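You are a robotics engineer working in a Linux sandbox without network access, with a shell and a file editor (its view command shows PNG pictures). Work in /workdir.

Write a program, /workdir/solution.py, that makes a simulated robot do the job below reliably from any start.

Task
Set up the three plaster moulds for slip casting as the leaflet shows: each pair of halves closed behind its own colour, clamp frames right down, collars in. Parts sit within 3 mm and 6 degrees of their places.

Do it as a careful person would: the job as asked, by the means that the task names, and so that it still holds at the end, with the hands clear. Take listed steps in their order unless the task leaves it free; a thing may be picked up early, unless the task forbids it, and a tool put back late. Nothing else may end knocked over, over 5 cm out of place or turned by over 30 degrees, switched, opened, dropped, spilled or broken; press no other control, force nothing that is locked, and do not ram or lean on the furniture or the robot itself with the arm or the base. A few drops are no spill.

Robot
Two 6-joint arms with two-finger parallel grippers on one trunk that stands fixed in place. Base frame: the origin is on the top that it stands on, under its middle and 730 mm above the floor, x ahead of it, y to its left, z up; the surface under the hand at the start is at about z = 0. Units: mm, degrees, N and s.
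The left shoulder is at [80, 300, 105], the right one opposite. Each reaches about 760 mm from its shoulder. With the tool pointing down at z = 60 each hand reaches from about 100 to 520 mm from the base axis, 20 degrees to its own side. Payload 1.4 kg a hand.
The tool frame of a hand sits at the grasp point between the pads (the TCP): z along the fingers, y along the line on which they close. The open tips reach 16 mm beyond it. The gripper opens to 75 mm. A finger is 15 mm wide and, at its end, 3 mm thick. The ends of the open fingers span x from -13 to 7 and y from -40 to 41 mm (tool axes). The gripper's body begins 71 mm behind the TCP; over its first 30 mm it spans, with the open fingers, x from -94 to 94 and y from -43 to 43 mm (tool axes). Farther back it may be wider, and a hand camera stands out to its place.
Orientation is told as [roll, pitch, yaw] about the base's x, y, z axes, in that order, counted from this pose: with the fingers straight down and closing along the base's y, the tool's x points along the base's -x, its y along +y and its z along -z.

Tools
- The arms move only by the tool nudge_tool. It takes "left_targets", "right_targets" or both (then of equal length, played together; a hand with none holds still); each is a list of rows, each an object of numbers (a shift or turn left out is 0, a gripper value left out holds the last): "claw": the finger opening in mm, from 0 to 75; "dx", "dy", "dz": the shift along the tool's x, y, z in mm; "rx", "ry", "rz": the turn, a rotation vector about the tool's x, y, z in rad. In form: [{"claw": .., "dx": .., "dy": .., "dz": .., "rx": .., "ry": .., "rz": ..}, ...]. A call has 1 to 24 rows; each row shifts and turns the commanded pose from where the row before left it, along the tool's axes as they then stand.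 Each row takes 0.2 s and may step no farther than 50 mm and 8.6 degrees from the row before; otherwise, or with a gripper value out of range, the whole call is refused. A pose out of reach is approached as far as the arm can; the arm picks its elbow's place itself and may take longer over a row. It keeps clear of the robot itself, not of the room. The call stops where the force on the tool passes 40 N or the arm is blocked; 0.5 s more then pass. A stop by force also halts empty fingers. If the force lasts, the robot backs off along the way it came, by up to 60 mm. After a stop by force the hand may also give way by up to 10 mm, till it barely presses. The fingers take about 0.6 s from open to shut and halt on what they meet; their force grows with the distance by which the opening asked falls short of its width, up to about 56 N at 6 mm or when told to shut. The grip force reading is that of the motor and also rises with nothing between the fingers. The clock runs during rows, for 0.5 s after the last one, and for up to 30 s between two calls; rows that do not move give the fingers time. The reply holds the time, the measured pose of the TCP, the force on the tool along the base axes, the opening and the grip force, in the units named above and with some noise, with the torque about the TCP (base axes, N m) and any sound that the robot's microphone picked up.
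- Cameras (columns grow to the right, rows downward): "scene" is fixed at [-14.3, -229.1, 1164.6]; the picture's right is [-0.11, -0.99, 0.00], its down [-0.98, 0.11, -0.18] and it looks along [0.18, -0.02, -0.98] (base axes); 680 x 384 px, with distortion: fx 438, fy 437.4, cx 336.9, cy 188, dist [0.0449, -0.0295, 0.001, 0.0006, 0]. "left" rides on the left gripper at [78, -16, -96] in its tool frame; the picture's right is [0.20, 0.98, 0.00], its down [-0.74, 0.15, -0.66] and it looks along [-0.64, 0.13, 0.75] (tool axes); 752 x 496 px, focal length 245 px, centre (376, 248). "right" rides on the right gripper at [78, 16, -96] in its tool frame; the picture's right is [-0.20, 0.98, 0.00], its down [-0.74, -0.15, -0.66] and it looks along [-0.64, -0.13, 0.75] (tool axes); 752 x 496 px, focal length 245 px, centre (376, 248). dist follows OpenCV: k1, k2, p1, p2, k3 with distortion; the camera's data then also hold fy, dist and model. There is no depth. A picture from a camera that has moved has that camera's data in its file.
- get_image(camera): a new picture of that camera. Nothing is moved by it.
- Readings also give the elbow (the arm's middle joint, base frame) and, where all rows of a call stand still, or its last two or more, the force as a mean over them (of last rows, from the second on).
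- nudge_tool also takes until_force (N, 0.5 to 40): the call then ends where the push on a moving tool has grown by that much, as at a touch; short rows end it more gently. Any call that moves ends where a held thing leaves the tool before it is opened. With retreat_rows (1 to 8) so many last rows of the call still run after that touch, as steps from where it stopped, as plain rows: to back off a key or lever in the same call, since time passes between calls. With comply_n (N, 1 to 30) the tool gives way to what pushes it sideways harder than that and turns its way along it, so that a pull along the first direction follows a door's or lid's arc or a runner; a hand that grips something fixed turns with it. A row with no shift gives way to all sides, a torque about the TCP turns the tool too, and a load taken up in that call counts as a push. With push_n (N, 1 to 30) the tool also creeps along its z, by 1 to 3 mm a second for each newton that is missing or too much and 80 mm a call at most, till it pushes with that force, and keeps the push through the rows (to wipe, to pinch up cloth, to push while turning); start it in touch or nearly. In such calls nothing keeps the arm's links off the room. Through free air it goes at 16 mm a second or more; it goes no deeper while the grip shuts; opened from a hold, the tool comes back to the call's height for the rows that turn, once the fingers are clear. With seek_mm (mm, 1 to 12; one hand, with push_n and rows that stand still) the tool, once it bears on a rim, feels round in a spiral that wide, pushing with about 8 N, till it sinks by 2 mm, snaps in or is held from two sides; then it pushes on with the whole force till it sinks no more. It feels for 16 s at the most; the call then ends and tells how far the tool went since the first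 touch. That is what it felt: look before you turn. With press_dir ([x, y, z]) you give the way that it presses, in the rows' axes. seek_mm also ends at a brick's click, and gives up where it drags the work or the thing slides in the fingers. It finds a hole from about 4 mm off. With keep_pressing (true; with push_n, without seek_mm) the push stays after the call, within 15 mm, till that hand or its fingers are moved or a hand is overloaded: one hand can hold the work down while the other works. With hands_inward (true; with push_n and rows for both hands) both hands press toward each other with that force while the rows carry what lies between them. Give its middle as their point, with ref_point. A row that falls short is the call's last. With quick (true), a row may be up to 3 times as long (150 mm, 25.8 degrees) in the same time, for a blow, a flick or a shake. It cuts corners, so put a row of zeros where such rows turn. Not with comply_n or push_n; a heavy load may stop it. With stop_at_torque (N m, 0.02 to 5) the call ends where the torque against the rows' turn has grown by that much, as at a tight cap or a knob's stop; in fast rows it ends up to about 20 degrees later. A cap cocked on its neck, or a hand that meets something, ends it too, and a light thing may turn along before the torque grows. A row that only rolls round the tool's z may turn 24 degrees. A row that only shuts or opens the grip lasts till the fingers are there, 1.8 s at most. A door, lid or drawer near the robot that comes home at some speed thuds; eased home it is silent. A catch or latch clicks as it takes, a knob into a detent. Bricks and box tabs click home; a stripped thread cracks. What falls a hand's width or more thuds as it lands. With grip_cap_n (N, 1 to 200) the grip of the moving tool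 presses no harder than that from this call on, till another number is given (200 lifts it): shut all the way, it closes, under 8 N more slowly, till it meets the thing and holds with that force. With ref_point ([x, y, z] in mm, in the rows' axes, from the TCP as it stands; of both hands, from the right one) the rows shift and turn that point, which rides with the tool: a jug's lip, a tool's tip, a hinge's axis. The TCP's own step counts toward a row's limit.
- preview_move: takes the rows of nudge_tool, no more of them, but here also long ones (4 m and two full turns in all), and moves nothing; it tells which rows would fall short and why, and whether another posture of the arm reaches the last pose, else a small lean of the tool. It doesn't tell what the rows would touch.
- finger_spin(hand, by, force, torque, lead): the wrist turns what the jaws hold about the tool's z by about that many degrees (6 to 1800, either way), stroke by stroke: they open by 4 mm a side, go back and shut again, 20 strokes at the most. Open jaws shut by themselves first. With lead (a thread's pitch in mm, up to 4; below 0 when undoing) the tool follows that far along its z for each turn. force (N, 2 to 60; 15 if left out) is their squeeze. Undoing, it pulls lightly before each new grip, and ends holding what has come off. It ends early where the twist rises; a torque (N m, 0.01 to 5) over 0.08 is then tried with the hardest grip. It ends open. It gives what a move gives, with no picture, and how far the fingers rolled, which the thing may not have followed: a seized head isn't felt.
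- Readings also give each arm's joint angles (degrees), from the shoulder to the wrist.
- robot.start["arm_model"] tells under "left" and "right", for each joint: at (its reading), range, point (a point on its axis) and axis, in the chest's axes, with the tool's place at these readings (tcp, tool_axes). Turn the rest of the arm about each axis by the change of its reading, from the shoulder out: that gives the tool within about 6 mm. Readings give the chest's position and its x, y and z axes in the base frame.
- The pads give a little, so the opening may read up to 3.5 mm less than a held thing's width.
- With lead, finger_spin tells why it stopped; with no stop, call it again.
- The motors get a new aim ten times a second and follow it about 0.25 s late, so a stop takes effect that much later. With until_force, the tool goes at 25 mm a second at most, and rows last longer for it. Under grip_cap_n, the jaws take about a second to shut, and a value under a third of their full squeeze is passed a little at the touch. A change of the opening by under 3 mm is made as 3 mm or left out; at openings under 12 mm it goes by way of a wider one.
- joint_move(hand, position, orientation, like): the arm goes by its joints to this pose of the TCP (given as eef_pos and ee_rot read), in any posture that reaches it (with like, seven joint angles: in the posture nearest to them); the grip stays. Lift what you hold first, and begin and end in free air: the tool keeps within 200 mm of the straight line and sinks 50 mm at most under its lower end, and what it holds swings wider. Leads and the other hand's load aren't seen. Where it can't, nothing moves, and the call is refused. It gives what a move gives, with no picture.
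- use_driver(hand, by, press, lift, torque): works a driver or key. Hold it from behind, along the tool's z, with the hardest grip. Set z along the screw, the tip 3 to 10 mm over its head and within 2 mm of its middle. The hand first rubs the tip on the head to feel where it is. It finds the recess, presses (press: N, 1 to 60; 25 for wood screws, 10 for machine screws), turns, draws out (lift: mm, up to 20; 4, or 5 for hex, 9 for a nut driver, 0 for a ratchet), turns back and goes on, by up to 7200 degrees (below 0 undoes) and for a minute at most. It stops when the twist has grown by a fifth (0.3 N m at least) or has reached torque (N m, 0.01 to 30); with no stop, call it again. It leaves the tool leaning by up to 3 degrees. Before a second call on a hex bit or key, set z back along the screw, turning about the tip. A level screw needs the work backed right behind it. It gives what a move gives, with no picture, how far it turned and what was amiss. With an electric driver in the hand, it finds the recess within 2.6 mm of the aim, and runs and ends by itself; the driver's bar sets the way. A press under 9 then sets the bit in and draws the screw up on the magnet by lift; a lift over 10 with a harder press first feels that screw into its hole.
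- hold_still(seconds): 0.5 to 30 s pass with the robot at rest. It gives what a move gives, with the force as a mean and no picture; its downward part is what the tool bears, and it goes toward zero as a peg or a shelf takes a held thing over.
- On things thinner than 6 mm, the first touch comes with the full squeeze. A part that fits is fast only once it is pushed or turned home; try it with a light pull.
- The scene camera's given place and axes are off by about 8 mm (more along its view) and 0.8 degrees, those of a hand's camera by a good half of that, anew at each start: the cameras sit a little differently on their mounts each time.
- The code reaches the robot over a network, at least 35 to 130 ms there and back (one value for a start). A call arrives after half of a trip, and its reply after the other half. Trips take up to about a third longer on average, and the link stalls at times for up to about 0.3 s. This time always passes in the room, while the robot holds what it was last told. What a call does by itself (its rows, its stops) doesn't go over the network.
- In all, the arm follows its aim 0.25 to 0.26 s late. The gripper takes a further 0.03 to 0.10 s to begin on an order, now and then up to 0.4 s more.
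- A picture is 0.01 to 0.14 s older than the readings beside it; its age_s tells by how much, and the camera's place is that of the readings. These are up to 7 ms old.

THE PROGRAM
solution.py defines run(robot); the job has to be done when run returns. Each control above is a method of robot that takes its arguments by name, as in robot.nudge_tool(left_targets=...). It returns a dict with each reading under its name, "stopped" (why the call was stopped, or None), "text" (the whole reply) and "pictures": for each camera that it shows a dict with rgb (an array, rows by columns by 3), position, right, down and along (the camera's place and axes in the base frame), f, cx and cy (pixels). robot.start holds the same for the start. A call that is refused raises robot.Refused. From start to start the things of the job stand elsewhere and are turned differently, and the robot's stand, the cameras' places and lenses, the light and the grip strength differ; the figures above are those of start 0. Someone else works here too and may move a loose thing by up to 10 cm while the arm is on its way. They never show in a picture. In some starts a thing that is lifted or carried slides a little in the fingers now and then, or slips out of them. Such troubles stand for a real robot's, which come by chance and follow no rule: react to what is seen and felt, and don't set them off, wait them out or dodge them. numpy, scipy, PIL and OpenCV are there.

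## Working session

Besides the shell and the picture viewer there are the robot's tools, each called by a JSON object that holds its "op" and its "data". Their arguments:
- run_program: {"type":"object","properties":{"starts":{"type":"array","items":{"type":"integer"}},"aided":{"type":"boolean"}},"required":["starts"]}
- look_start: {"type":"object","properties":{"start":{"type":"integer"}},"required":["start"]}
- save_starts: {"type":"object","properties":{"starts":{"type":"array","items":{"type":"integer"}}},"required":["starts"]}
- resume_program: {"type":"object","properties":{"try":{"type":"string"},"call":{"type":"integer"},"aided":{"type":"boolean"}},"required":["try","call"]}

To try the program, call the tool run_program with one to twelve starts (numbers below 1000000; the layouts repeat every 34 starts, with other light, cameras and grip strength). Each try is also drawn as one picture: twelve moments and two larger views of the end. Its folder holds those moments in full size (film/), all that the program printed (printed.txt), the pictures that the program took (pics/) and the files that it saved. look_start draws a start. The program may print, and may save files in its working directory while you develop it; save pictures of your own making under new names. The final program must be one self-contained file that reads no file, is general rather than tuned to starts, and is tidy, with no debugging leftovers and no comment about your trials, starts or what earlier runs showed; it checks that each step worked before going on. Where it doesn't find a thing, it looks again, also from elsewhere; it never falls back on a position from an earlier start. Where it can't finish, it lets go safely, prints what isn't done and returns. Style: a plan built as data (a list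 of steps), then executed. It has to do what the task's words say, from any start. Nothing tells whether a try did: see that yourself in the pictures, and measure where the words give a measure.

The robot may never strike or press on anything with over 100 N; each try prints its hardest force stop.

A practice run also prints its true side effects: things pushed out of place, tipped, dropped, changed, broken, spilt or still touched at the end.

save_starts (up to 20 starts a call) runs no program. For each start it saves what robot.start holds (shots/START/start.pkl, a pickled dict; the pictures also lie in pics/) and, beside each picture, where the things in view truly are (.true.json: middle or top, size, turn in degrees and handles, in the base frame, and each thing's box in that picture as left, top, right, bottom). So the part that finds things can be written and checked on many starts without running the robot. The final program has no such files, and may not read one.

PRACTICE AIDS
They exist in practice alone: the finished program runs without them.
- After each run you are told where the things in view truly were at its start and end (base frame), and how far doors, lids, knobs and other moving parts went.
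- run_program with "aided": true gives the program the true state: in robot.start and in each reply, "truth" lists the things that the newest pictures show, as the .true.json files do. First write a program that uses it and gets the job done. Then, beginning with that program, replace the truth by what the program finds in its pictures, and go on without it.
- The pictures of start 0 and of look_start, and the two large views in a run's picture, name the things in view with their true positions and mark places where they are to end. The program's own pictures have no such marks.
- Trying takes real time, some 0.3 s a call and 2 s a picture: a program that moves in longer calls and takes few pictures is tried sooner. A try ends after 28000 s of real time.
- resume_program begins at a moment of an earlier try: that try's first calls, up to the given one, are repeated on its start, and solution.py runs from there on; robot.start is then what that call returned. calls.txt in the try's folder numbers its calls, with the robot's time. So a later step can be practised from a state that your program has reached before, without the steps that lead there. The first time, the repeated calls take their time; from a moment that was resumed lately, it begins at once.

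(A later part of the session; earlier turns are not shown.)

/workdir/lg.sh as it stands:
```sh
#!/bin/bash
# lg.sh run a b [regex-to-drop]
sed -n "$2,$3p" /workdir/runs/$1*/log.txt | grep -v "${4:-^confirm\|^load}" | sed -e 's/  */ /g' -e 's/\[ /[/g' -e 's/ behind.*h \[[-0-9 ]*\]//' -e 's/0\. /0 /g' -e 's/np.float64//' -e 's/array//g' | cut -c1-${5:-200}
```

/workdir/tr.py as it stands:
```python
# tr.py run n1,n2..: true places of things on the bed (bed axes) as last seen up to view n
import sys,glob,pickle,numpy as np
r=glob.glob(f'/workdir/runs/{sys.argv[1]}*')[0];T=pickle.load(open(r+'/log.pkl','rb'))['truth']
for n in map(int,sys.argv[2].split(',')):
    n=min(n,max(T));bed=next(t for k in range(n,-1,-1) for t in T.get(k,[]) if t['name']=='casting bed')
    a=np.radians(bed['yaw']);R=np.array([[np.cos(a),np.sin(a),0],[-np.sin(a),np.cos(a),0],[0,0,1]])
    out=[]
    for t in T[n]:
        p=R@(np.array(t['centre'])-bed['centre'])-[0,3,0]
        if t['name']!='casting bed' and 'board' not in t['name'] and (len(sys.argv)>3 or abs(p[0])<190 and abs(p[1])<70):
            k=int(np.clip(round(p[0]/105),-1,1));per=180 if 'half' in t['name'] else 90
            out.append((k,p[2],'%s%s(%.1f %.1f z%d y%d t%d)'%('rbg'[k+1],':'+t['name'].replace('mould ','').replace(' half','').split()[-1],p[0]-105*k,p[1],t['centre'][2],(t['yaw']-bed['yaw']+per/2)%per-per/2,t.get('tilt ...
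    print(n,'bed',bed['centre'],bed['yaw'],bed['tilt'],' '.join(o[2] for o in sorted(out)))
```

```bash
cd /workdir; export OMP_NUM_THREADS=1 OPENBLAS_NUM_THREADS=1; sort o0.txt o1.txt | sed 's/np.float64//g; s/start//; s/board.*//' | awk '{$2="";printf "%s | ",$0}' | cut -c1-2500; echo; awk '/^look/{n=$2} /==/{print n, $0}' runs/018_start48/log.txt | grep -v "SLID\|SEEN" | tail -n +22 | sed 's/ of the//; s/ mould//' | cut -c1-120 | head -30; python tr.py 018_start48 249,252,256,262,270 | sed 's/ r:[^)]*)//g; s/ g:[^)]*)//g'
```

```text
009_102  [] err [8. 6. 4.] | 009_104  [] err [10. 4. 3.] | 009_105  [] ?red half(127,-191,14 up[1. 0. 0.]) err [5. 4. 2.] | 009_108  [] err [12. 2. 1.] | 009_110  [] ?blue half(316,-174,44 up[ 0. -0. 1.]) err [17. 1. 8.] | 

158 == DO right half blue right True 0.60 [ 117. -616.   35.] 0 False
161 == TROUBLE the right arm was stopped: stopped in row 7 (right hand): the held thing left the tool; the commanded pos
161 == PUT AWAY [ 129. -611.    0.]
166 == LOST blue half [ 115. -610.   35.]
168 == SCENE missing []
168 == DO right half blue right True 0.60 [ 114. -610.   35.] 0 False
180 == RESULT right half blue [0.5 -0.5 0.9 -0.0 0.0 -0.2] ['[-1.4 0.3 0.2 0.2 -0.0 -0.3]']
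180 == DO closed pair red right True 0.20 [ 297. -144.   67.] 0 False
191 == RESULT closed pair red [-0.6 0.5 -0.2 0.7 0.6 0.3] []
191 == DO closed pair blue right True 0.30 [ 191. -128.   73.] 10 False
196 == RESULT closed pair blue [0.2 0.9 0.3 0.8 0.1 -0.6] []
196 == DO closed pair green right True 1.00 [  88. -111.   62.] 0 False
211 == RESULT closed pair green [0.7 1.6 5.2 -0.3 0.4 0.1] []
213 == UNDO closed pair green
213 == DO closed pair green right True 1.10 [  85. -115.   66.] 0 False
219 == RESULT closed pair green [0.8 0.8 0.2 1.1 -0.1 0.1] []
219 == DO frame green right True 1.10 [ 243. -526.   16.] 0 False
229 == RESULT frame green [1.6 0.2 -1.3 0.8 0.1 0.6] ['[1.3 1.2 0.2 0.7 -0.1 0.5]']
229 == DO frame red right True 0.30 [ 475. -468.   16.] 10 False
243 == RESULT frame red [1.0 0.8 -0.5 -0.6 -0.1 0.8] ['[0.8 2.5 0.4 0.6 0.0 0.8]']
243 == DO frame blue right True 0.60 [ 458. -541.   16.] 10 False
301 == UNDO closed pair blue
301 == TROUBLE the frame blue does not go in
301 == PUT AWAY [256. -28.   9.]
307 == SPLIT blue
307 == UNDO right half blue
309 == UNDO left half blue
309 == LOST frame [251. -26.  38.]
311 == SCENE missing ['blue half']
315 == LOST blue half [ 174. -128.   73.]
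249 bed [191.0, -122.0, 18.0] 171.0 3 b:foot(1.7 -0.7 z31 y0 t3) b:tall(16.6 0.6 z72 y0 t3) b:tall(-8.7 0.7 z74 y0 t3)
252 bed [191.0, -122.0, 18.0] 171.0 3 b:foot(1.7 -0.7 z31 y0 t3) b:tall(15.8 -0.5 z72 y0 t3) b:tall(-9.7 0.5 z74 y-1 t3) b:frame(6.1 3.0 z116 y0 t1)
256 bed [191.0, -122.0, 18.0] 171.0 3 b:foot(1.7 -0.7 z31 y0 t3) b:tall(16.9 -1.3 z72 y0 t3) b:tall(-8.5 -0.3 z74 y-1 t3) b:frame(6.1 3.0 z111 y0 t11)
262 bed [191.0, -122.0, 18.0] 171.0 3 b:foot(1.5 0.3 z31 y0 t3) b:tall(16.8 -0.3 z72 y0 t3) b:tall(-8.7 0.7 z74 y0 t3) b:frame(6.8 -0.9 z120 y0 t4)
270 bed [191.0, -122.0, 18.0] 171.0 3 b:foot(1.5 0.3 z31 y0 t3) b:tall(21.9 -0.5 z72 y5 t3) b:tall(-10.0 2.5 z74 y-1 t3) b:frame(6.4 1.1 z117 y0 t5)
```

```bash
cd /workdir; export OMP_NUM_THREADS=1 OPENBLAS_NUM_THREADS=1; n=$(grep -n "^look 250" runs/018_start48/log.txt | cut -d: -f1); ./lg.sh 018_start48 $((n-3)) $((n+33)) "^  drive\|^confirm" 120; python vw.py 018_start48 252,253 100 2 post
```

```text
== SLID [0.3 -0.2 4.4 0.6 -2.6 0.4]
load 0.77 [0.3 -0.2 4.4 0.6 -2.6 0.4]
look 250 bed:85 board:86 blue :74 frame:87 green:81 frame:80 red p:82
steer [-1.3 1.3 -7.8 -1.4 0.6 0.8] [0 2.26 0 0.11 -0.71 -0.67] 
load 0.78 [0.0 0.0 -0.0 0.0 -0.0 0.0]
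look 251 bed:84 blue :76 board:85 frame:82 green:80 frame:76 red p:83
aligned [-0.3 0.3 0.0 0.3 -0.9 0.1]
dip 8.00
load 0.75 [0.1 -0.0 0.0 0.0 0.2 0.0]
look 252 bed:85 blue :74 board:83 frame:81 green:81 frame:80 red p:82
sinking 1 [1.2 0.6 -20.7 0.9 -1.0 -0.0]
steer [0.4 0.4 -5.0 0.9 -1.0 -0.0] [0.31 -1.25 2.13 -2.62 0.52 0.29] 2
load 0.76 [-0.0 -0.0 0.0 0.0 -0.1 -0.0]
look 253 bed:84 blue :75 board:84 frame:81 green:80 frame:81 red p:82
sinking 2 [0.5 -0.2 -19.9 -0.7 0.5 -0.4]
steer [-0.1 -0.4 -7.0 -0.7 0.5 -0.4] [0 2.08 0 0.89 0.43 0.37] 4
== SLID [-1.3 0.6 0.6 -1.2 -5.5 -0.7]
load 0.73 [-1.3 0.6 0.6 -1.2 -5.5 -0.7]
look 254 bed:85 blue :77 board:85 frame:79 green:80 frame:81 red p:83
sinking 0 [0.9 -0.5 -17.4 -5.3 -0.1 -1.4]
steer [0.4 -0.7 -8.0 -5.3 -0.1 -1.4] [2. 4.5 -1.46 1.39 3.16 3.09] 
load 0.70 [0.0 -0.0 -0.1 -0.0 -0.1 -0.0]
look 255 bed:84 blue :71 board:86 frame:82 green:82 frame:82 red p:82
sinking 1 [1.2 -2.6 -19.2 -2.1 0.2 -0.1]
steer [0.8 -2.7 -11.0 -2.1 0.2 -0.1] [0 3.31 0 0.37 0.63 0.11] 
== SLID [-2.2 -0.3 -0.5 0.1 -10.9 0.4]
load 0.80 [-2.2 -0.3 -0.5 0.1 -10.9 0.4]
look 256 bed:84 blue :82 board:85 frame:80 green:83 frame:76 red p:81
sinking 0 [0.7 -0.5 -16.1 -10.2 1.6 -0.0]
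```

View /workdir/v/a.png

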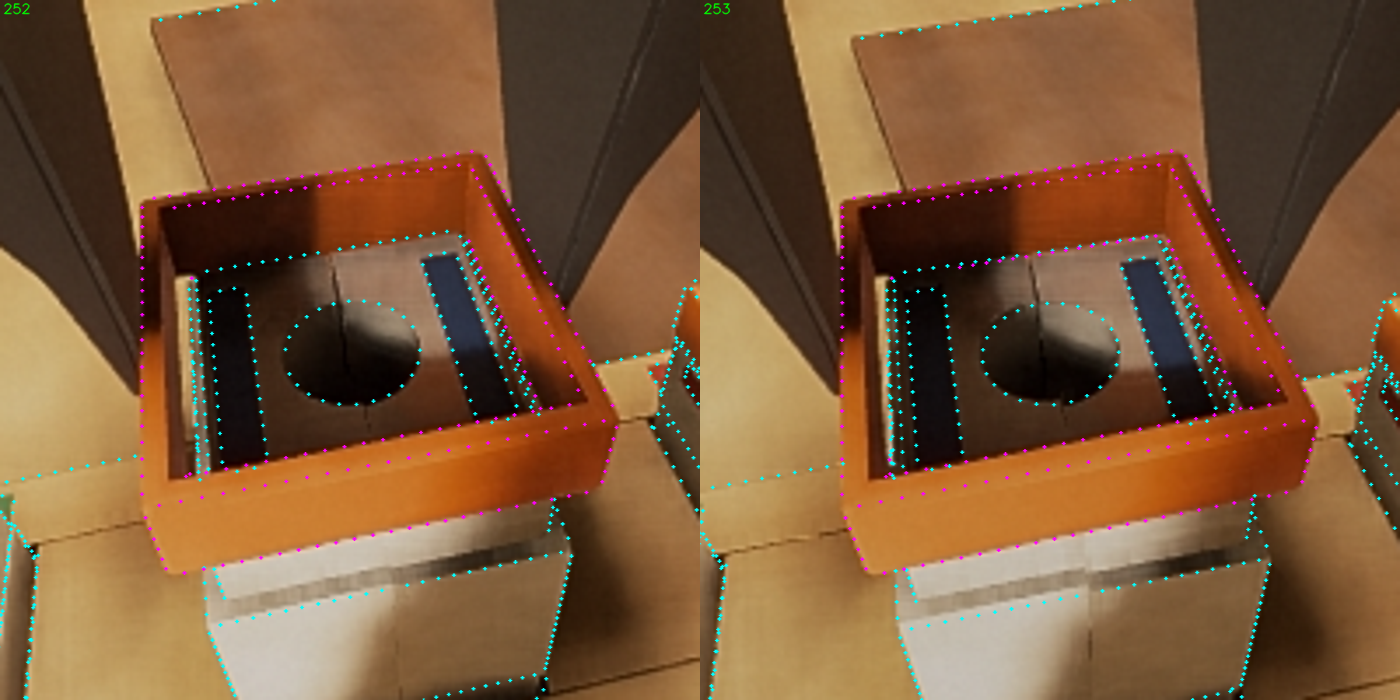

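```bash
cd /workdir && wc -l src/*.py && sort o0.txt o1.txt | cut -c1-200
```

```text
    95 src/a_math.py
   230 src/b_shapes.py
   231 src/c_fit.py
   232 src/d_arm.py
   144 src/e_world.py
   424 src/f_find.py
   378 src/g_plan.py
    56 src/h_steps.py
   370 src/i_hands.py
   297 src/j_job.py
  2457 total
009_start102 39s []  err [8. 6. 4.] board [(np.float64(0.92), np.float64(0.9)), (np.float64(0.95), np.float64(0.92))] 130
009_start104 55s []  err [10.  4.  3.] board [(np.float64(0.9), np.float64(0.8)), (np.float64(0.91), np.float64(0.83))] 160
009_start105 48s []  ?red half(127,-191,14 up[1. 0. 0.]) err [5. 4. 2.] board [(np.float64(0.98), np.float64(0.96)), (np.float64(0.9), np.float64(0.86))] 160
009_start108 42s []  err [12.  2.  1.] board [(np.float64(0.87), np.float64(0.73)), (np.float64(0.8), np.float64(0.77))] 160
009_start110 44s []  ?blue half(316,-174,44 up[ 0. -0.  1.]) err [17.  1.  8.] board [(np.float64(0.83), np.float64(0.74)), (np.float64(0.87), np.float64(0.76))] 160
009_start112 47s []  err [6. 1. 2.] board [(np.float64(0.79), np.float64(0.71)), (np.float64(0.85), np.float64(0.82))] 160
009_start116 41s []  err [5. 2. 2.] board [(np.float64(0.72), np.float64(0.67)), (np.float64(0.8), np.float64(0.75))] 150
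009_start119 55s []  err [15.  5.  1.] board [(np.float64(0.84), np.float64(0.8)), (np.float64(0.78), np.float64(0.68))] 160
009_start121 36s []  err [3. 2. 2.] board [(np.float64(0.85), np.float64(0.77)), (np.float64(0.84), np.float64(0.75))] 160
009_start123 44s []  ?green half(231,-238,34 up[-0.   -0.17  0.98]) ?foot(141,-42,16 up[ 0.05 -0.13  0.99]) err [7. 6. 2.] board [(np.float64(0.92), np.float64(0.9)), (np.float64(0.93), np.float64(0.8
009_start129 39s []  err [4. 3. 2.] board [(np.float64(0.72), np.float64(0.67)), (np.float64(0.75), np.float64(0.64))] 160
009_start132 38s []  err [3. 1. 2.] board [(np.float64(0.93), np.float64(0.85)), (np.float64(0.84), np.float64(0.83))] 150
017_start102 33s []  err [8. 5. 1.] board [(np.float64(0.96), np.float64(0.91)), (np.float64(0.97), np.float64(0.92))] 130
017_start105 52s []  ?red half(126,-191,14 up[1. 0. 0.]) err [6. 5. 2.] board [(np.float64(0.99), np.float64(0.95)), (np.float64(0.91), np.float64(0.85))] 160
017_start108 44s []  err [11.  1.  1.] board [(np.float64(0.89), np.float64(0.75)), (np.float64(0.8), np.float64(0.75))] 160
017_start110 38s []  ?blue half(318,-174,44 up[ 0. -0.  1.]) err [17.  1.  6.] board [(np.float64(0.83), np.float64(0.7)), (np.float64(0.88), np.float64(0.78))] 160
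017_start112 34s []  err [6. 2. 2.] board [(np.float64(0.8), np.float64(0.71)), (np.float64(0.85), np.float64(0.76))] 160
017_start115 31s []  err [13.  5.  9.] board [(np.float64(0.9), np.float64(0.86)), (np.float64(0.89), np.float64(0.83))] 160
017_start116 38s []  err [5. 2. 2.] board [(np.float64(0.69), np.float64(0.67)), (np.float64(0.78), np.float64(0.65))] 150
017_start117 36s []  err [11.  4.  2.] board [(np.float64(0.84), np.float64(0.8)), (np.float64(0.77), np.float64(0.75))] 160
017_start121 34s []  err [3. 4. 2.] board [(np.float64(0.86), np.float64(0.77)), (np.float64(0.8), np.float64(0.71))] 160
017_start130 40s []  err [5. 2. 2.] board [(np.float64(0.78), np.float64(0.77)), (np.float64(0.86), np.float64(0.75))] 160
018_start34 39s []  err [9. 5. 4.] board [(np.float64(0.96), np.float64(0.93)), (np.float64(0.97), np.float64(0.95))] 120
018_start35 39s []  err [5. 1. 3.] board [(np.float64(0.82), np.float64(0.7)), (np.float64(0.85), np.float64(0.74))] 160
018_start36 43s []  err [10.  4.  3.] board [(np.float64(0.8), np.float64(0.76)), (np.float64(0.78), np.float64(0.74))] 160
018_start38 36s []  err [6. 2. 1.] board [(np.float64(0.79), np.float64(0.71)), (np.float64(0.88), np.float64(0.77))] 160
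018_start39 40s []  ?foot(236,-160,20 up[ 0. -0.  1.]) err [12.  7.  1.] board [(np.float64(0.85), np.float64(0.8)), (np.float64(0.88), np.float64(0.8))] 160
018_start47 46s []  err [8. 7. 2.] board [(np.float64(0.79), np.float64(0.68)), (np.float64(0.8), np.float64(0.77))] 160
018_start48 47s []  err [4. 5. 1.] board [(np.float64(0.88), np.float64(0.81)), (np.float64(0.81), np.float64(0.77))] 150
018_start52 60s []  err [15.  3.  1.] board [(np.float64(0.94), np.float64(0.85)), (np.float64(0.9), np.float64(0.83))] 160
018_start57 53s []  err [6. 6. 2.] board [(np.float64(0.87), np.float64(0.82)), (np.float64(0.84), np.float64(0.75))] 160
018_start62 35s []  err [5. 1. 1.] board [(np.float64(0.86), np.float64(0.78)), (np.float64(0.88), np.float64(0.86))] 160
```

```bash
cd /workdir && cat src/g_plan.py src/h_steps.py
```

```text
# ---------------------------------------------------------------- grips, obstacles and routes

BITE = np.array([0, 0, 10.0])     # the point between the fingertips that a grip is aimed by (tool axes)
SLACK = 15                        # how much wider than the thing the fingers open


def surface(solids, spacing):
    """Points that cover the surfaces of convex solids."""
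    points = []
    for corners in solids:
        for a, b, c in corners[ConvexHull(corners).simplices]:
            count = math.ceil(2 * max(norm(a - b), norm(a - c), norm(b - c)) / spacing)
            i, j = np.triu_indices(count + 1)
            points.append(a + np.outer(i / count, b - a) + np.outer(1 - j / count, c - a))
    points = np.vstack([*solids, *points])
    firsts = np.unique(np.round(points / spacing), axis=0, return_index=True)[1]
    return np.unique(np.vstack([*solids, points[firsts]]), axis=0)


@functools.cache
def hand_points(opening):
    """Points on the fingers, the gripper's body, its motor and its camera (tool axes)."""
    solids = gripper_solids(opening)
    body = [box((-88, 11), (-48, 48), (-106, -68)), box((8, 93), (-30, 30), (-125, -81)),
            drum([(36, -215), (36, -106)], 8) - 45 * X]
    return np.vstack([surface(solids[0:10:5], 5), surface(solids[1:5] + solids[6:10], 13), surface(body, 20)])


@functools.cache
def shape_points(shape):
    return surface(shape.corners, 9)


@dataclass(eq=False)
class Grip:
    pose: np.ndarray          # the tool in the thing's axes
    width: float
    cost: float
    askew: bool               # it will do to fetch a far thing, but not to fit it


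def grip_at(point, lean, flip, width, cost=0.0, yaw=0, slant=0):
    """The fingers close along the thing's y, and the hand leans from its z toward its x; all that turned by the yaw."""
    turn = turns(2, yaw * DEG) @ turns(1, lean * DEG) @ TOOL_DOWN @ turns(2, flip * math.pi) @ turns(0, slant * DEG)
    return Grip(pose(np.asarray(point, float) - turn @ BITE, turn), width, cost, slant != 0)


def half_grips(height):
    found, step = [], height - SHOULDER
    for lean, flip in itertools.product(range(-180, 180, 10), (0, 1)):
        if abs(lean) <= 50:
            found += [grip_at((x, 0, step - 8), lean, flip, 56, cost) for x, cost in ((-14, 0), (-19, 0.2))]
        if abs(lean) >= 40:
            found.append(grip_at((-14 + 3 * np.sign(lean), 0, step - 9), lean, flip, 56, 0.1))
        if 50 <= abs(lean) <= 60:
            found.append(grip_at((-12.5 + np.sign(lean), 0, height - 10), lean, flip, 50, 0.6))
        if abs(lean) in (0, 20, 70, 90, 110):
            found += [grip_at((-14 + 3 * np.sign(lean) * (abs(lean) > 40), 0, step - 8), lean, flip, 56,
                              3 + abs(slant) / 5, slant=slant) for slant in (-20, -10, 10, 20)]
    return found + [grip_at((-14, 22 * side, step - 9), lean * side, side < 0, 30, 2.0, yaw=90)
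                    for side in (-1, 1) for lean in (42, 46, 50, 70, 90)]


@functools.cache
def grips(shape):
    top = shape.outline[:, 2].max()
    if shape in PAIR_SHAPES.values():
        return [grip_at((0, 0, top - 10), lean, flip, 50, yaw=90) for lean in range(-40, 41, 10) for flip in (0, 1)]
    if shape in HALF_SHAPES.values():
        return half_grips(top)
    width, heights, middle = {FOOT_SHAPE: (56, (15, 18), 7), FRAME_SHAPE: (58, (9.5, 13), 8),
                              COLLAR_SHAPE: (42, (17, 20), 14)}[shape]
    upright = [grip_at((0, 0, height + abs(lean) / 12), lean, 0, width, cost)
               for lean in range(-40, 41, 10) for height, cost in zip(heights, (0, 0.8))]
    return upright + [grip_at((0, 0, heights[0] if abs(lean) < 60 else middle), lean, 0, width, 0.5)
                      for lean in (180, *(side * a for side in (-1, 1) for a in (45, 50, 70, 90, 110, 130, 135, 140, 160)))]


def overhang(grip, shape, below):
    """How far the fingers stand out over a half's parting face, below some height."""
    points = apply(grip.pose, hand_points(grip.width))
    return points[points[:, 2] < below, 0].max(initial=-99)


def raster(solids, step, heights):
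    """Raises a height map to the tops of convex solids."""
    for corners in solids:
        planes = ConvexHull(corners).equations
        low = np.maximum((corners.min(0)[:2] - CORNER) // step, 0).astype(int)
        high = np.minimum((corners.max(0)[:2] - CORNER) // step + 2, heights.shape).astype(int)
        if (high > low).all():
            cells = CORNER + step * (low + np.moveaxis(np.indices(high - low), 0, -1))
            slope = np.where(np.abs(planes[:, 2]) < 1e-4, 1e-4, planes[:, 2])
            levels = -(cells @ planes[:, :2].T + planes[:, 3] - 0.5) / slope
            top, bottom = levels[..., slope > 0].min(-1), levels[..., slope < 0].max(-1)
            patch = heights[low[0]:high[0], low[1]:high[1]]
            np.maximum(patch, np.where(top >= bottom, top, 0), out=patch)
    return heights


class Terrain:
    """Height maps of what the hand has to keep clear of, each with a wider margin than the one before."""
    STEP, MARGINS, COSTS = 2.0, (0, 2, 6, 12), (np.inf, 9.0, 3.0, 0.6, 0.0)
    TIGHT = 3.0                       # the highest of these costs that a grip is planned with

    def __init__(self, sight, without=(), resting_arm=None):
        def heights(solids):
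            return raster(solids, self.STEP, np.zeros(EXTENT * int(CELL / self.STEP), np.float32))

        def placed(things):
            return [apply(thing.pose, corners) for thing in things for corners in thing.shape.corners]

        things = [thing for thing in sight.world.things if thing not in without and not thing.absent]
        floors = [thing for thing in things if thing.shape in (BOARD_SHAPE, BED_SHAPE)]
        self.floor = heights(placed(floors) + [base_solids(arm.linkage)[1] for arm in sight.world.arms])
        self.parts = heights(placed(set(things) - set(floors) - {sight.leaflet}))
        fixed = placed([sight.leaflet]) + TRUNK + [base_solids(arm.linkage)[0] for arm in sight.world.arms]
        if resting_arm:
            fixed += robot_solids(resting_arm.linkage, resting_arm.q)
            fixed.append(apply(sight.world.tool(resting_arm), box((-95, 95), (-65, 65), (-130, 16))))
        fixed = grown(heights(fixed), 4)
        cloth = cv2.resize(sight.cloth, self.floor.shape[::-1], interpolation=cv2.INTER_NEAREST)
        self.maps = []
        for margin in self.MARGINS:
            solid = np.maximum(grown(np.maximum(self.parts, fixed), margin // 2), grown(cloth, min(6, 2 * margin - 12)))
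            self.maps.append(np.maximum(grown(self.floor, 1) + 0.5 + margin / 8, solid + margin * (solid > 0)))
        self.wide = grown(self.maps[1], 18)

    def at(self, heights, points):
        cells = np.clip((points[..., :2] - CORNER) / self.STEP + 0.5, 0, np.array(heights.shape) - 1).astype(int)
        return heights[cells[..., 0], cells[..., 1]]

    def cost(self, tools, points):
        """For each pose of the tool, the cost of how near the points (tool axes) come to anything."""
        there = points @ tools[:, :3, :3].transpose(0, 2, 1) + tools[:, None, :3, 3]
        return np.take(self.COSTS, sum((there[..., 2] > self.at(heights, there)).all(1) for heights in self.maps))

    def spares_arm(self, linkage, postures):
        """Whether the forearm stays clear in each posture."""
        points = linkage.chain(postures)[0]
        there = np.linspace(points[:, 1], points[:, 2], 7, axis=1)
        return (there[..., 2] - 38 > self.at(self.wide, there)).all(1)


def grown(heights, cells):
    return cv2.dilate(heights, disc(cells)) if cells >= 0 else cv2.erode(heights, disc(-cells))


def upward(tools):
    """The way that comes nearest to straight up and still runs along the pads."""
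    closing = tools[..., :3, 1]
    return unit(Z - closing * closing[..., 2:])


def raised(tools, by):
    higher = tools.copy()
    higher[..., :3, 3] += upward(tools) * by
    return higher


HAND_BOUNDS = np.vstack([box((-92, -45, 7), (-63, 63), (-72, 16)), box((100,), (-25, 0, 25), (-85,))])


def crowding(arm, tools):
    """The cost of poses that come close to either arm's stand, or to poses that did not work out."""
    x, y, z = np.moveaxis(HAND_BOUNDS @ tools[:, :3, :3].transpose(0, 2, 1) + tools[:, None, :3, 3]
                          - arm.linkage.base, -1, 0)
    cost = 4.0 * ((np.hypot(x, y) < 75) & (z < 170) | (np.abs(x) < 50) & (np.abs(y) < 115) & (z < 65)).any(1)
    cost += 4.0 * (np.hypot(x, y + 2 * arm.linkage.base[1]) < 110).any(1)
    for tool, penalty in arm.shunned:
        alike = (tools[:, :3, :3] * tool[:3, :3]).sum((1, 2)) > 1 + 2 * math.cos(13 * DEG)
        cost += np.where(alike & (np.linalg.norm(tools[:, :3, 3] - tool[:3, 3], axis=1) < 15), penalty, 0)
    return cost


def reach_cost(world, arm, tools, rise):
    """How awkward it is for an arm to take these poses and to rise from them."""
    offsets, _, stand = world.errors[arm.hand][:3]
    back = pose(arm.linkage.base) @ inv(stepped(pose(arm.linkage.base), stand))
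    low, high = (arm.linkage.solve(back @ t) - offsets for t in (tools, raised(tools, rise)))
    room = np.minimum(arm.linkage.room(low), arm.linkage.room(high) + 2 * DEG) / DEG
    with np.errstate(invalid="ignore"):
        cost = (1 + tools[..., 2, 2]) * 5 + np.maximum(0, 12 - room) / 6 + np.maximum(0, 2 - low[..., 2] / (20 * DEG))
        return np.where(room > 4, cost + crowding(arm, tools), np.inf)


@dataclass
class Move:
    """One pick and the placement that follows it."""
    arm: Arm
    grip: Grip
    twin: np.ndarray          # which of the thing's like sides the grip is counted from
    goal: np.ndarray          # where the thing ends, counted from that side
    final: bool
    cost: float


class Router:
    """Finds the cheapest chain of grips that takes a thing to a goal, setting it down on the way if need be."""
    RELAY = 4.0

    def __init__(self, sight, thing):
        self.sight, self.world, self.thing, self.shape = sight, sight.world, thing, thing.shape
        self.terrain, self.grips = Terrain(sight, [thing]), grips(thing.shape)
        self.twins = thing.shape.twins[::2 if len(thing.shape.twins) > 4 else 1]
        self.sides = self.twins[:, None] @ np.array([grip.pose for grip in self.grips])
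        self.rise = 30 + self.shape.radius / 2
        points = apply(thing.pose, shape_points(thing.shape))
        sunk = np.clip((self.terrain.at(self.terrain.floor, points) - points[:, 2]).max() - 0.5, 0, 8)
        self.first = self.costs(shifted(thing.pose, sunk * Z), self.terrain)
        self.stops = None

    def reach(self, places, open_=True):
        """Costs by place, arm, side and grip, as far as the arms' reach goes."""
        tools = places[:, None, None] @ self.sides
        own = np.array([grip.cost for grip in self.grips])
        costs = np.full((len(places), 2) + self.sides.shape[:2], np.inf)
        for i, arm in enumerate(self.world.arms):
            near = (tools[..., 2, 2] < -0.45) & (np.linalg.norm(tools[..., :3, 3] - arm.linkage.base, axis=-1) < 640)
            costs[:, i][near & open_] = reach_cost(self.world, arm, tools[near & open_], self.rise)
        return costs + own / 2

    def costs(self, place, terrain):
        """Costs by arm, side and grip of holding the thing at a place."""
        costs = self.reach(place[None])[0]
        for g in np.flatnonzero(np.isfinite(costs).any((0, 1))):
            tools, points = place @ self.sides[:, g], hand_points(self.grips[g].width + SLACK)
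            nearness = np.maximum(terrain.cost(tools, points), terrain.cost(raised(tools, 25), points))
            costs[:, :, g] += np.where(nearness > terrain.TIGHT, np.inf, nearness)
        for i, arm in enumerate(self.world.arms):
            open_ = np.isfinite(costs[i])
            postures = np.nan_to_num(arm.linkage.solve(place @ self.sides[open_]))
            costs[i][open_] += np.where(terrain.spares_arm(arm.linkage, postures), 0, np.inf)
        return costs

    def lay_out_stops(self):
        """Poses in which the thing could be set down on free, level ground: as it lies now, or more upright."""
        terrain, shape = self.terrain, self.shape
        spots = np.column_stack([GRID[::7, ::7].reshape(-1, 2), np.zeros(GRID[::7, ::7].size // 2)])
        depth = on_board(self.sight.board.pose, spots)
        spots[:, 2] = BOARD * (depth > 0)
        taken = grown(np.maximum(terrain.floor, terrain.maps[1] - 2), int(shape.radius / 2) + 6)
        spots = spots[(terrain.at(taken, spots) < spots[:, 2] + 1.5) & (np.abs(depth) > shape.radius) & (depth > -130)
                      & (spots[:, 0] > 90)]
        now, stops, table = shape.up(self.thing.pose), [], []
        for up in (up for up in shape.ups + shape.tumbles if up[2] > now[2] + 0.1 or (self.twins[:, :3, :3] @ up @ now).max() > 0.96):
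            for yaw in range(0, 360 // len(self.twins) if abs(up[2]) > 0.99 else 360, 20):
                place = resting(shape, up, yaw * DEG)
                lowest = [[(hand_points(grip.width) @ tool[2, :3]).min() + tool[2, 3] for grip, tool in zip(self.grips, side)]
                          for side in place @ self.sides]
                stops.append(np.array([shifted(place, spot) for spot in spots]).reshape(-1, 4, 4))
                table.append(self.reach(stops[-1], np.array(lowest) > 0.8).min(2).reshape(-1, 2 * len(self.grips)))
        self.stops, self.table, self.checked = np.vstack(stops), np.vstack(table), {}
        self.detours = np.linalg.norm(self.stops[:, :2, 3] - self.thing.pose[:2, 3], axis=1) / 1000

    def route(self, goal, last):
        """The first move of the cheapest chain; last holds the costs of ending at the goal."""
        start, end = self.first.min(1).ravel(), last.min(1).ravel()
        if not (np.isfinite(start).any() and np.isfinite(end).any()):
            return None
        chain, cost = [int((start + end).argmin())], (start + end).min()
        if cost > start.min() + end.min() + self.RELAY:
            if self.stops is None:
                self.lay_out_stops()
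            chain, cost = self.search(start, end)
        if not np.isfinite(cost):
            return None
        i, g = divmod(chain[0], len(self.grips))
        place, costs = (goal, last) if len(chain) == 1 else (self.stops[chain[1]], self.checked[chain[1]])
        return Move(self.world.arms[i], self.grips[g], self.twins[self.first[i, :, g].argmin()],
                    place @ self.twins[costs[i, :, g].argmin()], len(chain) == 1, float(cost))

    def refuge(self, move, away=0):
        """The nearest good place, so far away at least, to set the thing down from a move's grip; or None."""
        self.lay_out_stops()
        i, g = self.world.arms.index(move.arm), self.grips.index(move.grip)
        estimates, best = self.table[:, i * len(self.grips) + g] + 3 * self.detours, (np.inf, None)
        estimates[self.detours < away / 1000] = np.inf
        for stop in np.argsort(estimates)[:40]:
            if estimates[stop] >= best[0]:
                break
            costs = self.costs(self.stops[stop], self.terrain)[i, :, g] + 3 * self.detours[stop]
            if costs.min() < best[0]:
                best = costs.min(), self.stops[stop] @ self.twins[costs.argmin()]
        return best[1]

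    def removal(self):
        """A move that takes the thing out of the way; None if there is none."""
        move = self.route(self.thing.pose, np.zeros((2, 1, len(self.grips))))
        place = move and self.refuge(move, 70)
        return None if place is None else replace(move, goal=place, final=False)

    def search(self, start, end):
        """The cheapest chain of grips and stops; a stop is checked for obstacles once a chain passes it."""
        while True:
            holds, rests = [start], []
            for _ in range(4 if len(self.stops) else 0):
                rests.append((holds[-1] + self.table).min(1) + self.detours + self.RELAY)
                holds.append((rests[-1][:, None] + self.table).min(0))
            totals = np.array(holds) + end
            count, grip = np.unravel_index(totals.argmin(), totals.shape)
            chain = [int(grip)]
            for level in reversed(range(count)):
                stop = int((rests[level] + self.table[:, chain[0]]).argmin())
                chain = [int((holds[level] + self.table[stop]).argmin()), stop] + chain
            fresh = set(chain[1::2]) - set(self.checked)
            if not fresh or not np.isfinite(totals.min()):
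                return chain, totals.min()
            for stop in fresh:
                self.checked[stop] = self.costs(self.stops[stop], self.terrain)
                self.table[stop] = self.checked[stop].min(1).ravel()


def aloft(linkage, q, height, inward=1.0):
    """A posture like q, but with the hand at least so high; it leans outward as far as that needs."""
    tool, swing = linkage.tool(q), turns(2, q[0])
    place = tool[:3, 3] + Z * max(0, height - tool[2, 3])
    out = (place - linkage.base) @ swing[:, 0]
    tries = [pose(place - swing[:, 0] * (out - min(out, max(170, out * inward)) + nearer),
                  rot(-swing[:, 1] * lean * DEG) @ tool[:3, :3])
             for nearer in (0, 40, 80, 130) for lean in (0, 5, 10, 15, 20, 25, 30, 40)]
    postures = linkage.solve(np.array(tries))
    return postures[np.argmax(linkage.room(postures) > 3 * DEG)]


def transits(world, terrain, arm, goal, points, lowest=0):
    """Paths to the goal posture that are safe for the points (tool axes); the low and clear ones come first."""
    linkage, error = arm.linkage, inv(arm.linkage.tool(arm.link)) @ world.tool(arm)
    ways, tight = itertools.product((1.0, 0.6), (0, 70, 95, 120, 145, 170, 200, 230, 270)), []
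    for inward, height in sorted(ways, key=lambda way: way[1] < lowest):
        path = [aloft(linkage, q, height, inward) for q in (arm.link, goal) if height] + [goal]
        if inward < 1:
            path = [aloft(linkage, arm.link, height), *path[:-1], aloft(linkage, goal, height), goal]
        knots = [arm.link, *path]
        postures = np.vstack([np.linspace(a, b, 2 + int(np.abs(b - a).max() / (3 * DEG))) for a, b in zip(knots, knots[1:])])
        if (linkage.room(postures) > 0).all() and terrain.spares_arm(linkage, postures).all():
            tools = linkage.tool(postures) @ error
            ends = np.minimum(*(np.linalg.norm(tools[:, :3, 3] - tools[i, :3, 3], axis=1) for i in (0, -1)))
            tools[:, 2, 3] -= np.clip(ends / 4 - 2, -2, 12)
            costs = terrain.cost(tools, points)
            cost = np.where(ends < 25, np.minimum(costs, 0.1 * np.isfinite(costs) + 2 * np.isinf(costs)), costs).max()
            if cost <= 0.1:
                yield path
            elif np.isfinite(cost):
                tight.append((cost, path))
    yield from (path for _, path in sorted(tight, key=lambda option: option[0]))


def lookout(linkage, swing, out, height, lean, roll):
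    """A posture high over the table; swing and roll count toward the arm's own side."""
    side = np.sign(linkage.base[1])
    turn = turns(2, side * swing * DEG)
    q = linkage.solve(pose(linkage.base + turn @ (out, 0, height), turn @ turns(1, -lean * DEG) @ TOOL_DOWN))
    return np.r_[q[:5], side * roll * DEG]


def viewpoints(world, terrain, spot, count, arms):
    """Arms and postures from which a hand camera sees a spot well, each from another side."""
    options = []
    for arm in arms:
        family = np.array([lookout(arm.linkage, swing, out, *level, roll) for swing, out, level, roll in itertools.product(
            range(-105, 106, 15), (170, 230, 290, 350, 410), ((200, 14), (160, 8), (160, 25)), range(-110, 111, 55))])
        family = family[arm.linkage.room(family) > 3 * DEG]
        tools = arm.linkage.tool(family + world.errors[arm.hand][0])
        rays = spot - (tools @ arm.mount)[:, :3, 3]
        own = (rays[:, None] @ tools[:, :3, :3])[:, 0]
        good = (np.abs(np.arctan2(-own[:, 0], own[:, 2]) - 21 * DEG) < 9 * DEG) & (np.abs(own[:, 1]) < 0.4 * own[:, 2])
        if good.any():
            good[good] = (terrain.cost(tools[good] - 15 * np.outer(np.eye(4)[2], np.eye(4)[3]), hand_points(75)) == 0) \
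                & terrain.spares_arm(arm.linkage, family[good])
        options += [(arm, q, ray) for q, ray in zip(family[good], rays[good])]
    chosen = []
    while options and len(chosen) < count:
        options.sort(key=lambda o: norm(o[2]) - 250 * min([angle(o[2], c[2]) for c in chosen] + [0.7]))
        chosen.append(options.pop(0))
    return [(arm, q) for arm, q, _ in chosen]


# ---------------------------------------------------------------- the plan

@dataclass(frozen=True)
class Step:
    """One part to be put in its place on the bed; without a part, a last look at a mould."""
    stage: str
    colour: str
    shape: Shape = None
    height: float = 0.0       # of its place over the bed's underside
    fits: str = ""            # the earlier stage that it is lined up with
    follows: float = 1.0      # how far it follows that part, rather than the bed
    turned: bool = False
    depth: float = 0.0        # how far it sinks into or over what takes it
    play: float = np.inf      # how far it can lie to the side in there
    slide: float = 0.0        # how far it is slid along the bed
    gap: float = 0.0          # and how much of that way is left for when the pair is closed

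    @property
    def place(self):
        return pose((POCKETS[self.colour], 0, self.height), turns(2, math.pi * self.turned))

    def __str__(self):
        return f"{self.stage} of the {self.colour} mould"


def leaflet_steps():
    """The leaflet's steps in their order; within each, the three moulds may be served in any order."""
    base = FLOOR + FOOT
    return [
        [Step("foot", c, FOOT_SHAPE, FLOOR, depth=6, play=1) for c in POCKETS],
        [Step("left half", c, HALF_SHAPES[c], base, "foot", 0.5, slide=8, gap=0.9) for c in POCKETS],
        [Step("right half", c, HALF_SHAPES[c], base, "left half", turned=True, slide=9, gap=2.4) for c in POCKETS],
        [Step("closed pair", c, PAIR_SHAPES[c], base, "foot", 0.5) for c in POCKETS],
        [Step("frame", c, FRAME_SHAPE, base + HEIGHTS[c] - SHOULDER, "closed pair", depth=SHOULDER, play=0.75)
         for c in POCKETS],
        [Step("collar", c, COLLAR_SHAPE, base + HEIGHTS[c] - SPIGOT, "closed pair", depth=SPIGOT, play=1)
         for c in POCKETS],
        [Step("check", c) for c in POCKETS],
    ]


def ending(router, step, goal, mould):
    """The costs of each way to hold the part as it goes into its place; mould holds the parts already there."""
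    terrain = Terrain(router.sight, [router.thing, *mould])
    ways = (-step.gap, 0, 0), (-step.gap - step.slide, 0, step.depth)
    costs = np.maximum(*(router.costs(goal @ pose(way), terrain) for way in ways))
    top = step.shape.outline[:, 2].max()
    for g, grip in enumerate(router.grips):
        lean = angle(grip.pose[:3, 2], -Z)
        costs[:, :, g] += np.inf if lean > 41 * DEG or grip.askew else (lean / (25 * DEG)) ** 2
        if step.turned:
            beside, above = overhang(grip, step.shape, top - SHOULDER + 1), overhang(grip, step.shape, top)
            costs[:, :, g] += np.inf if beside > -1.5 else 1.0 * (above > -1)
    return costs
```

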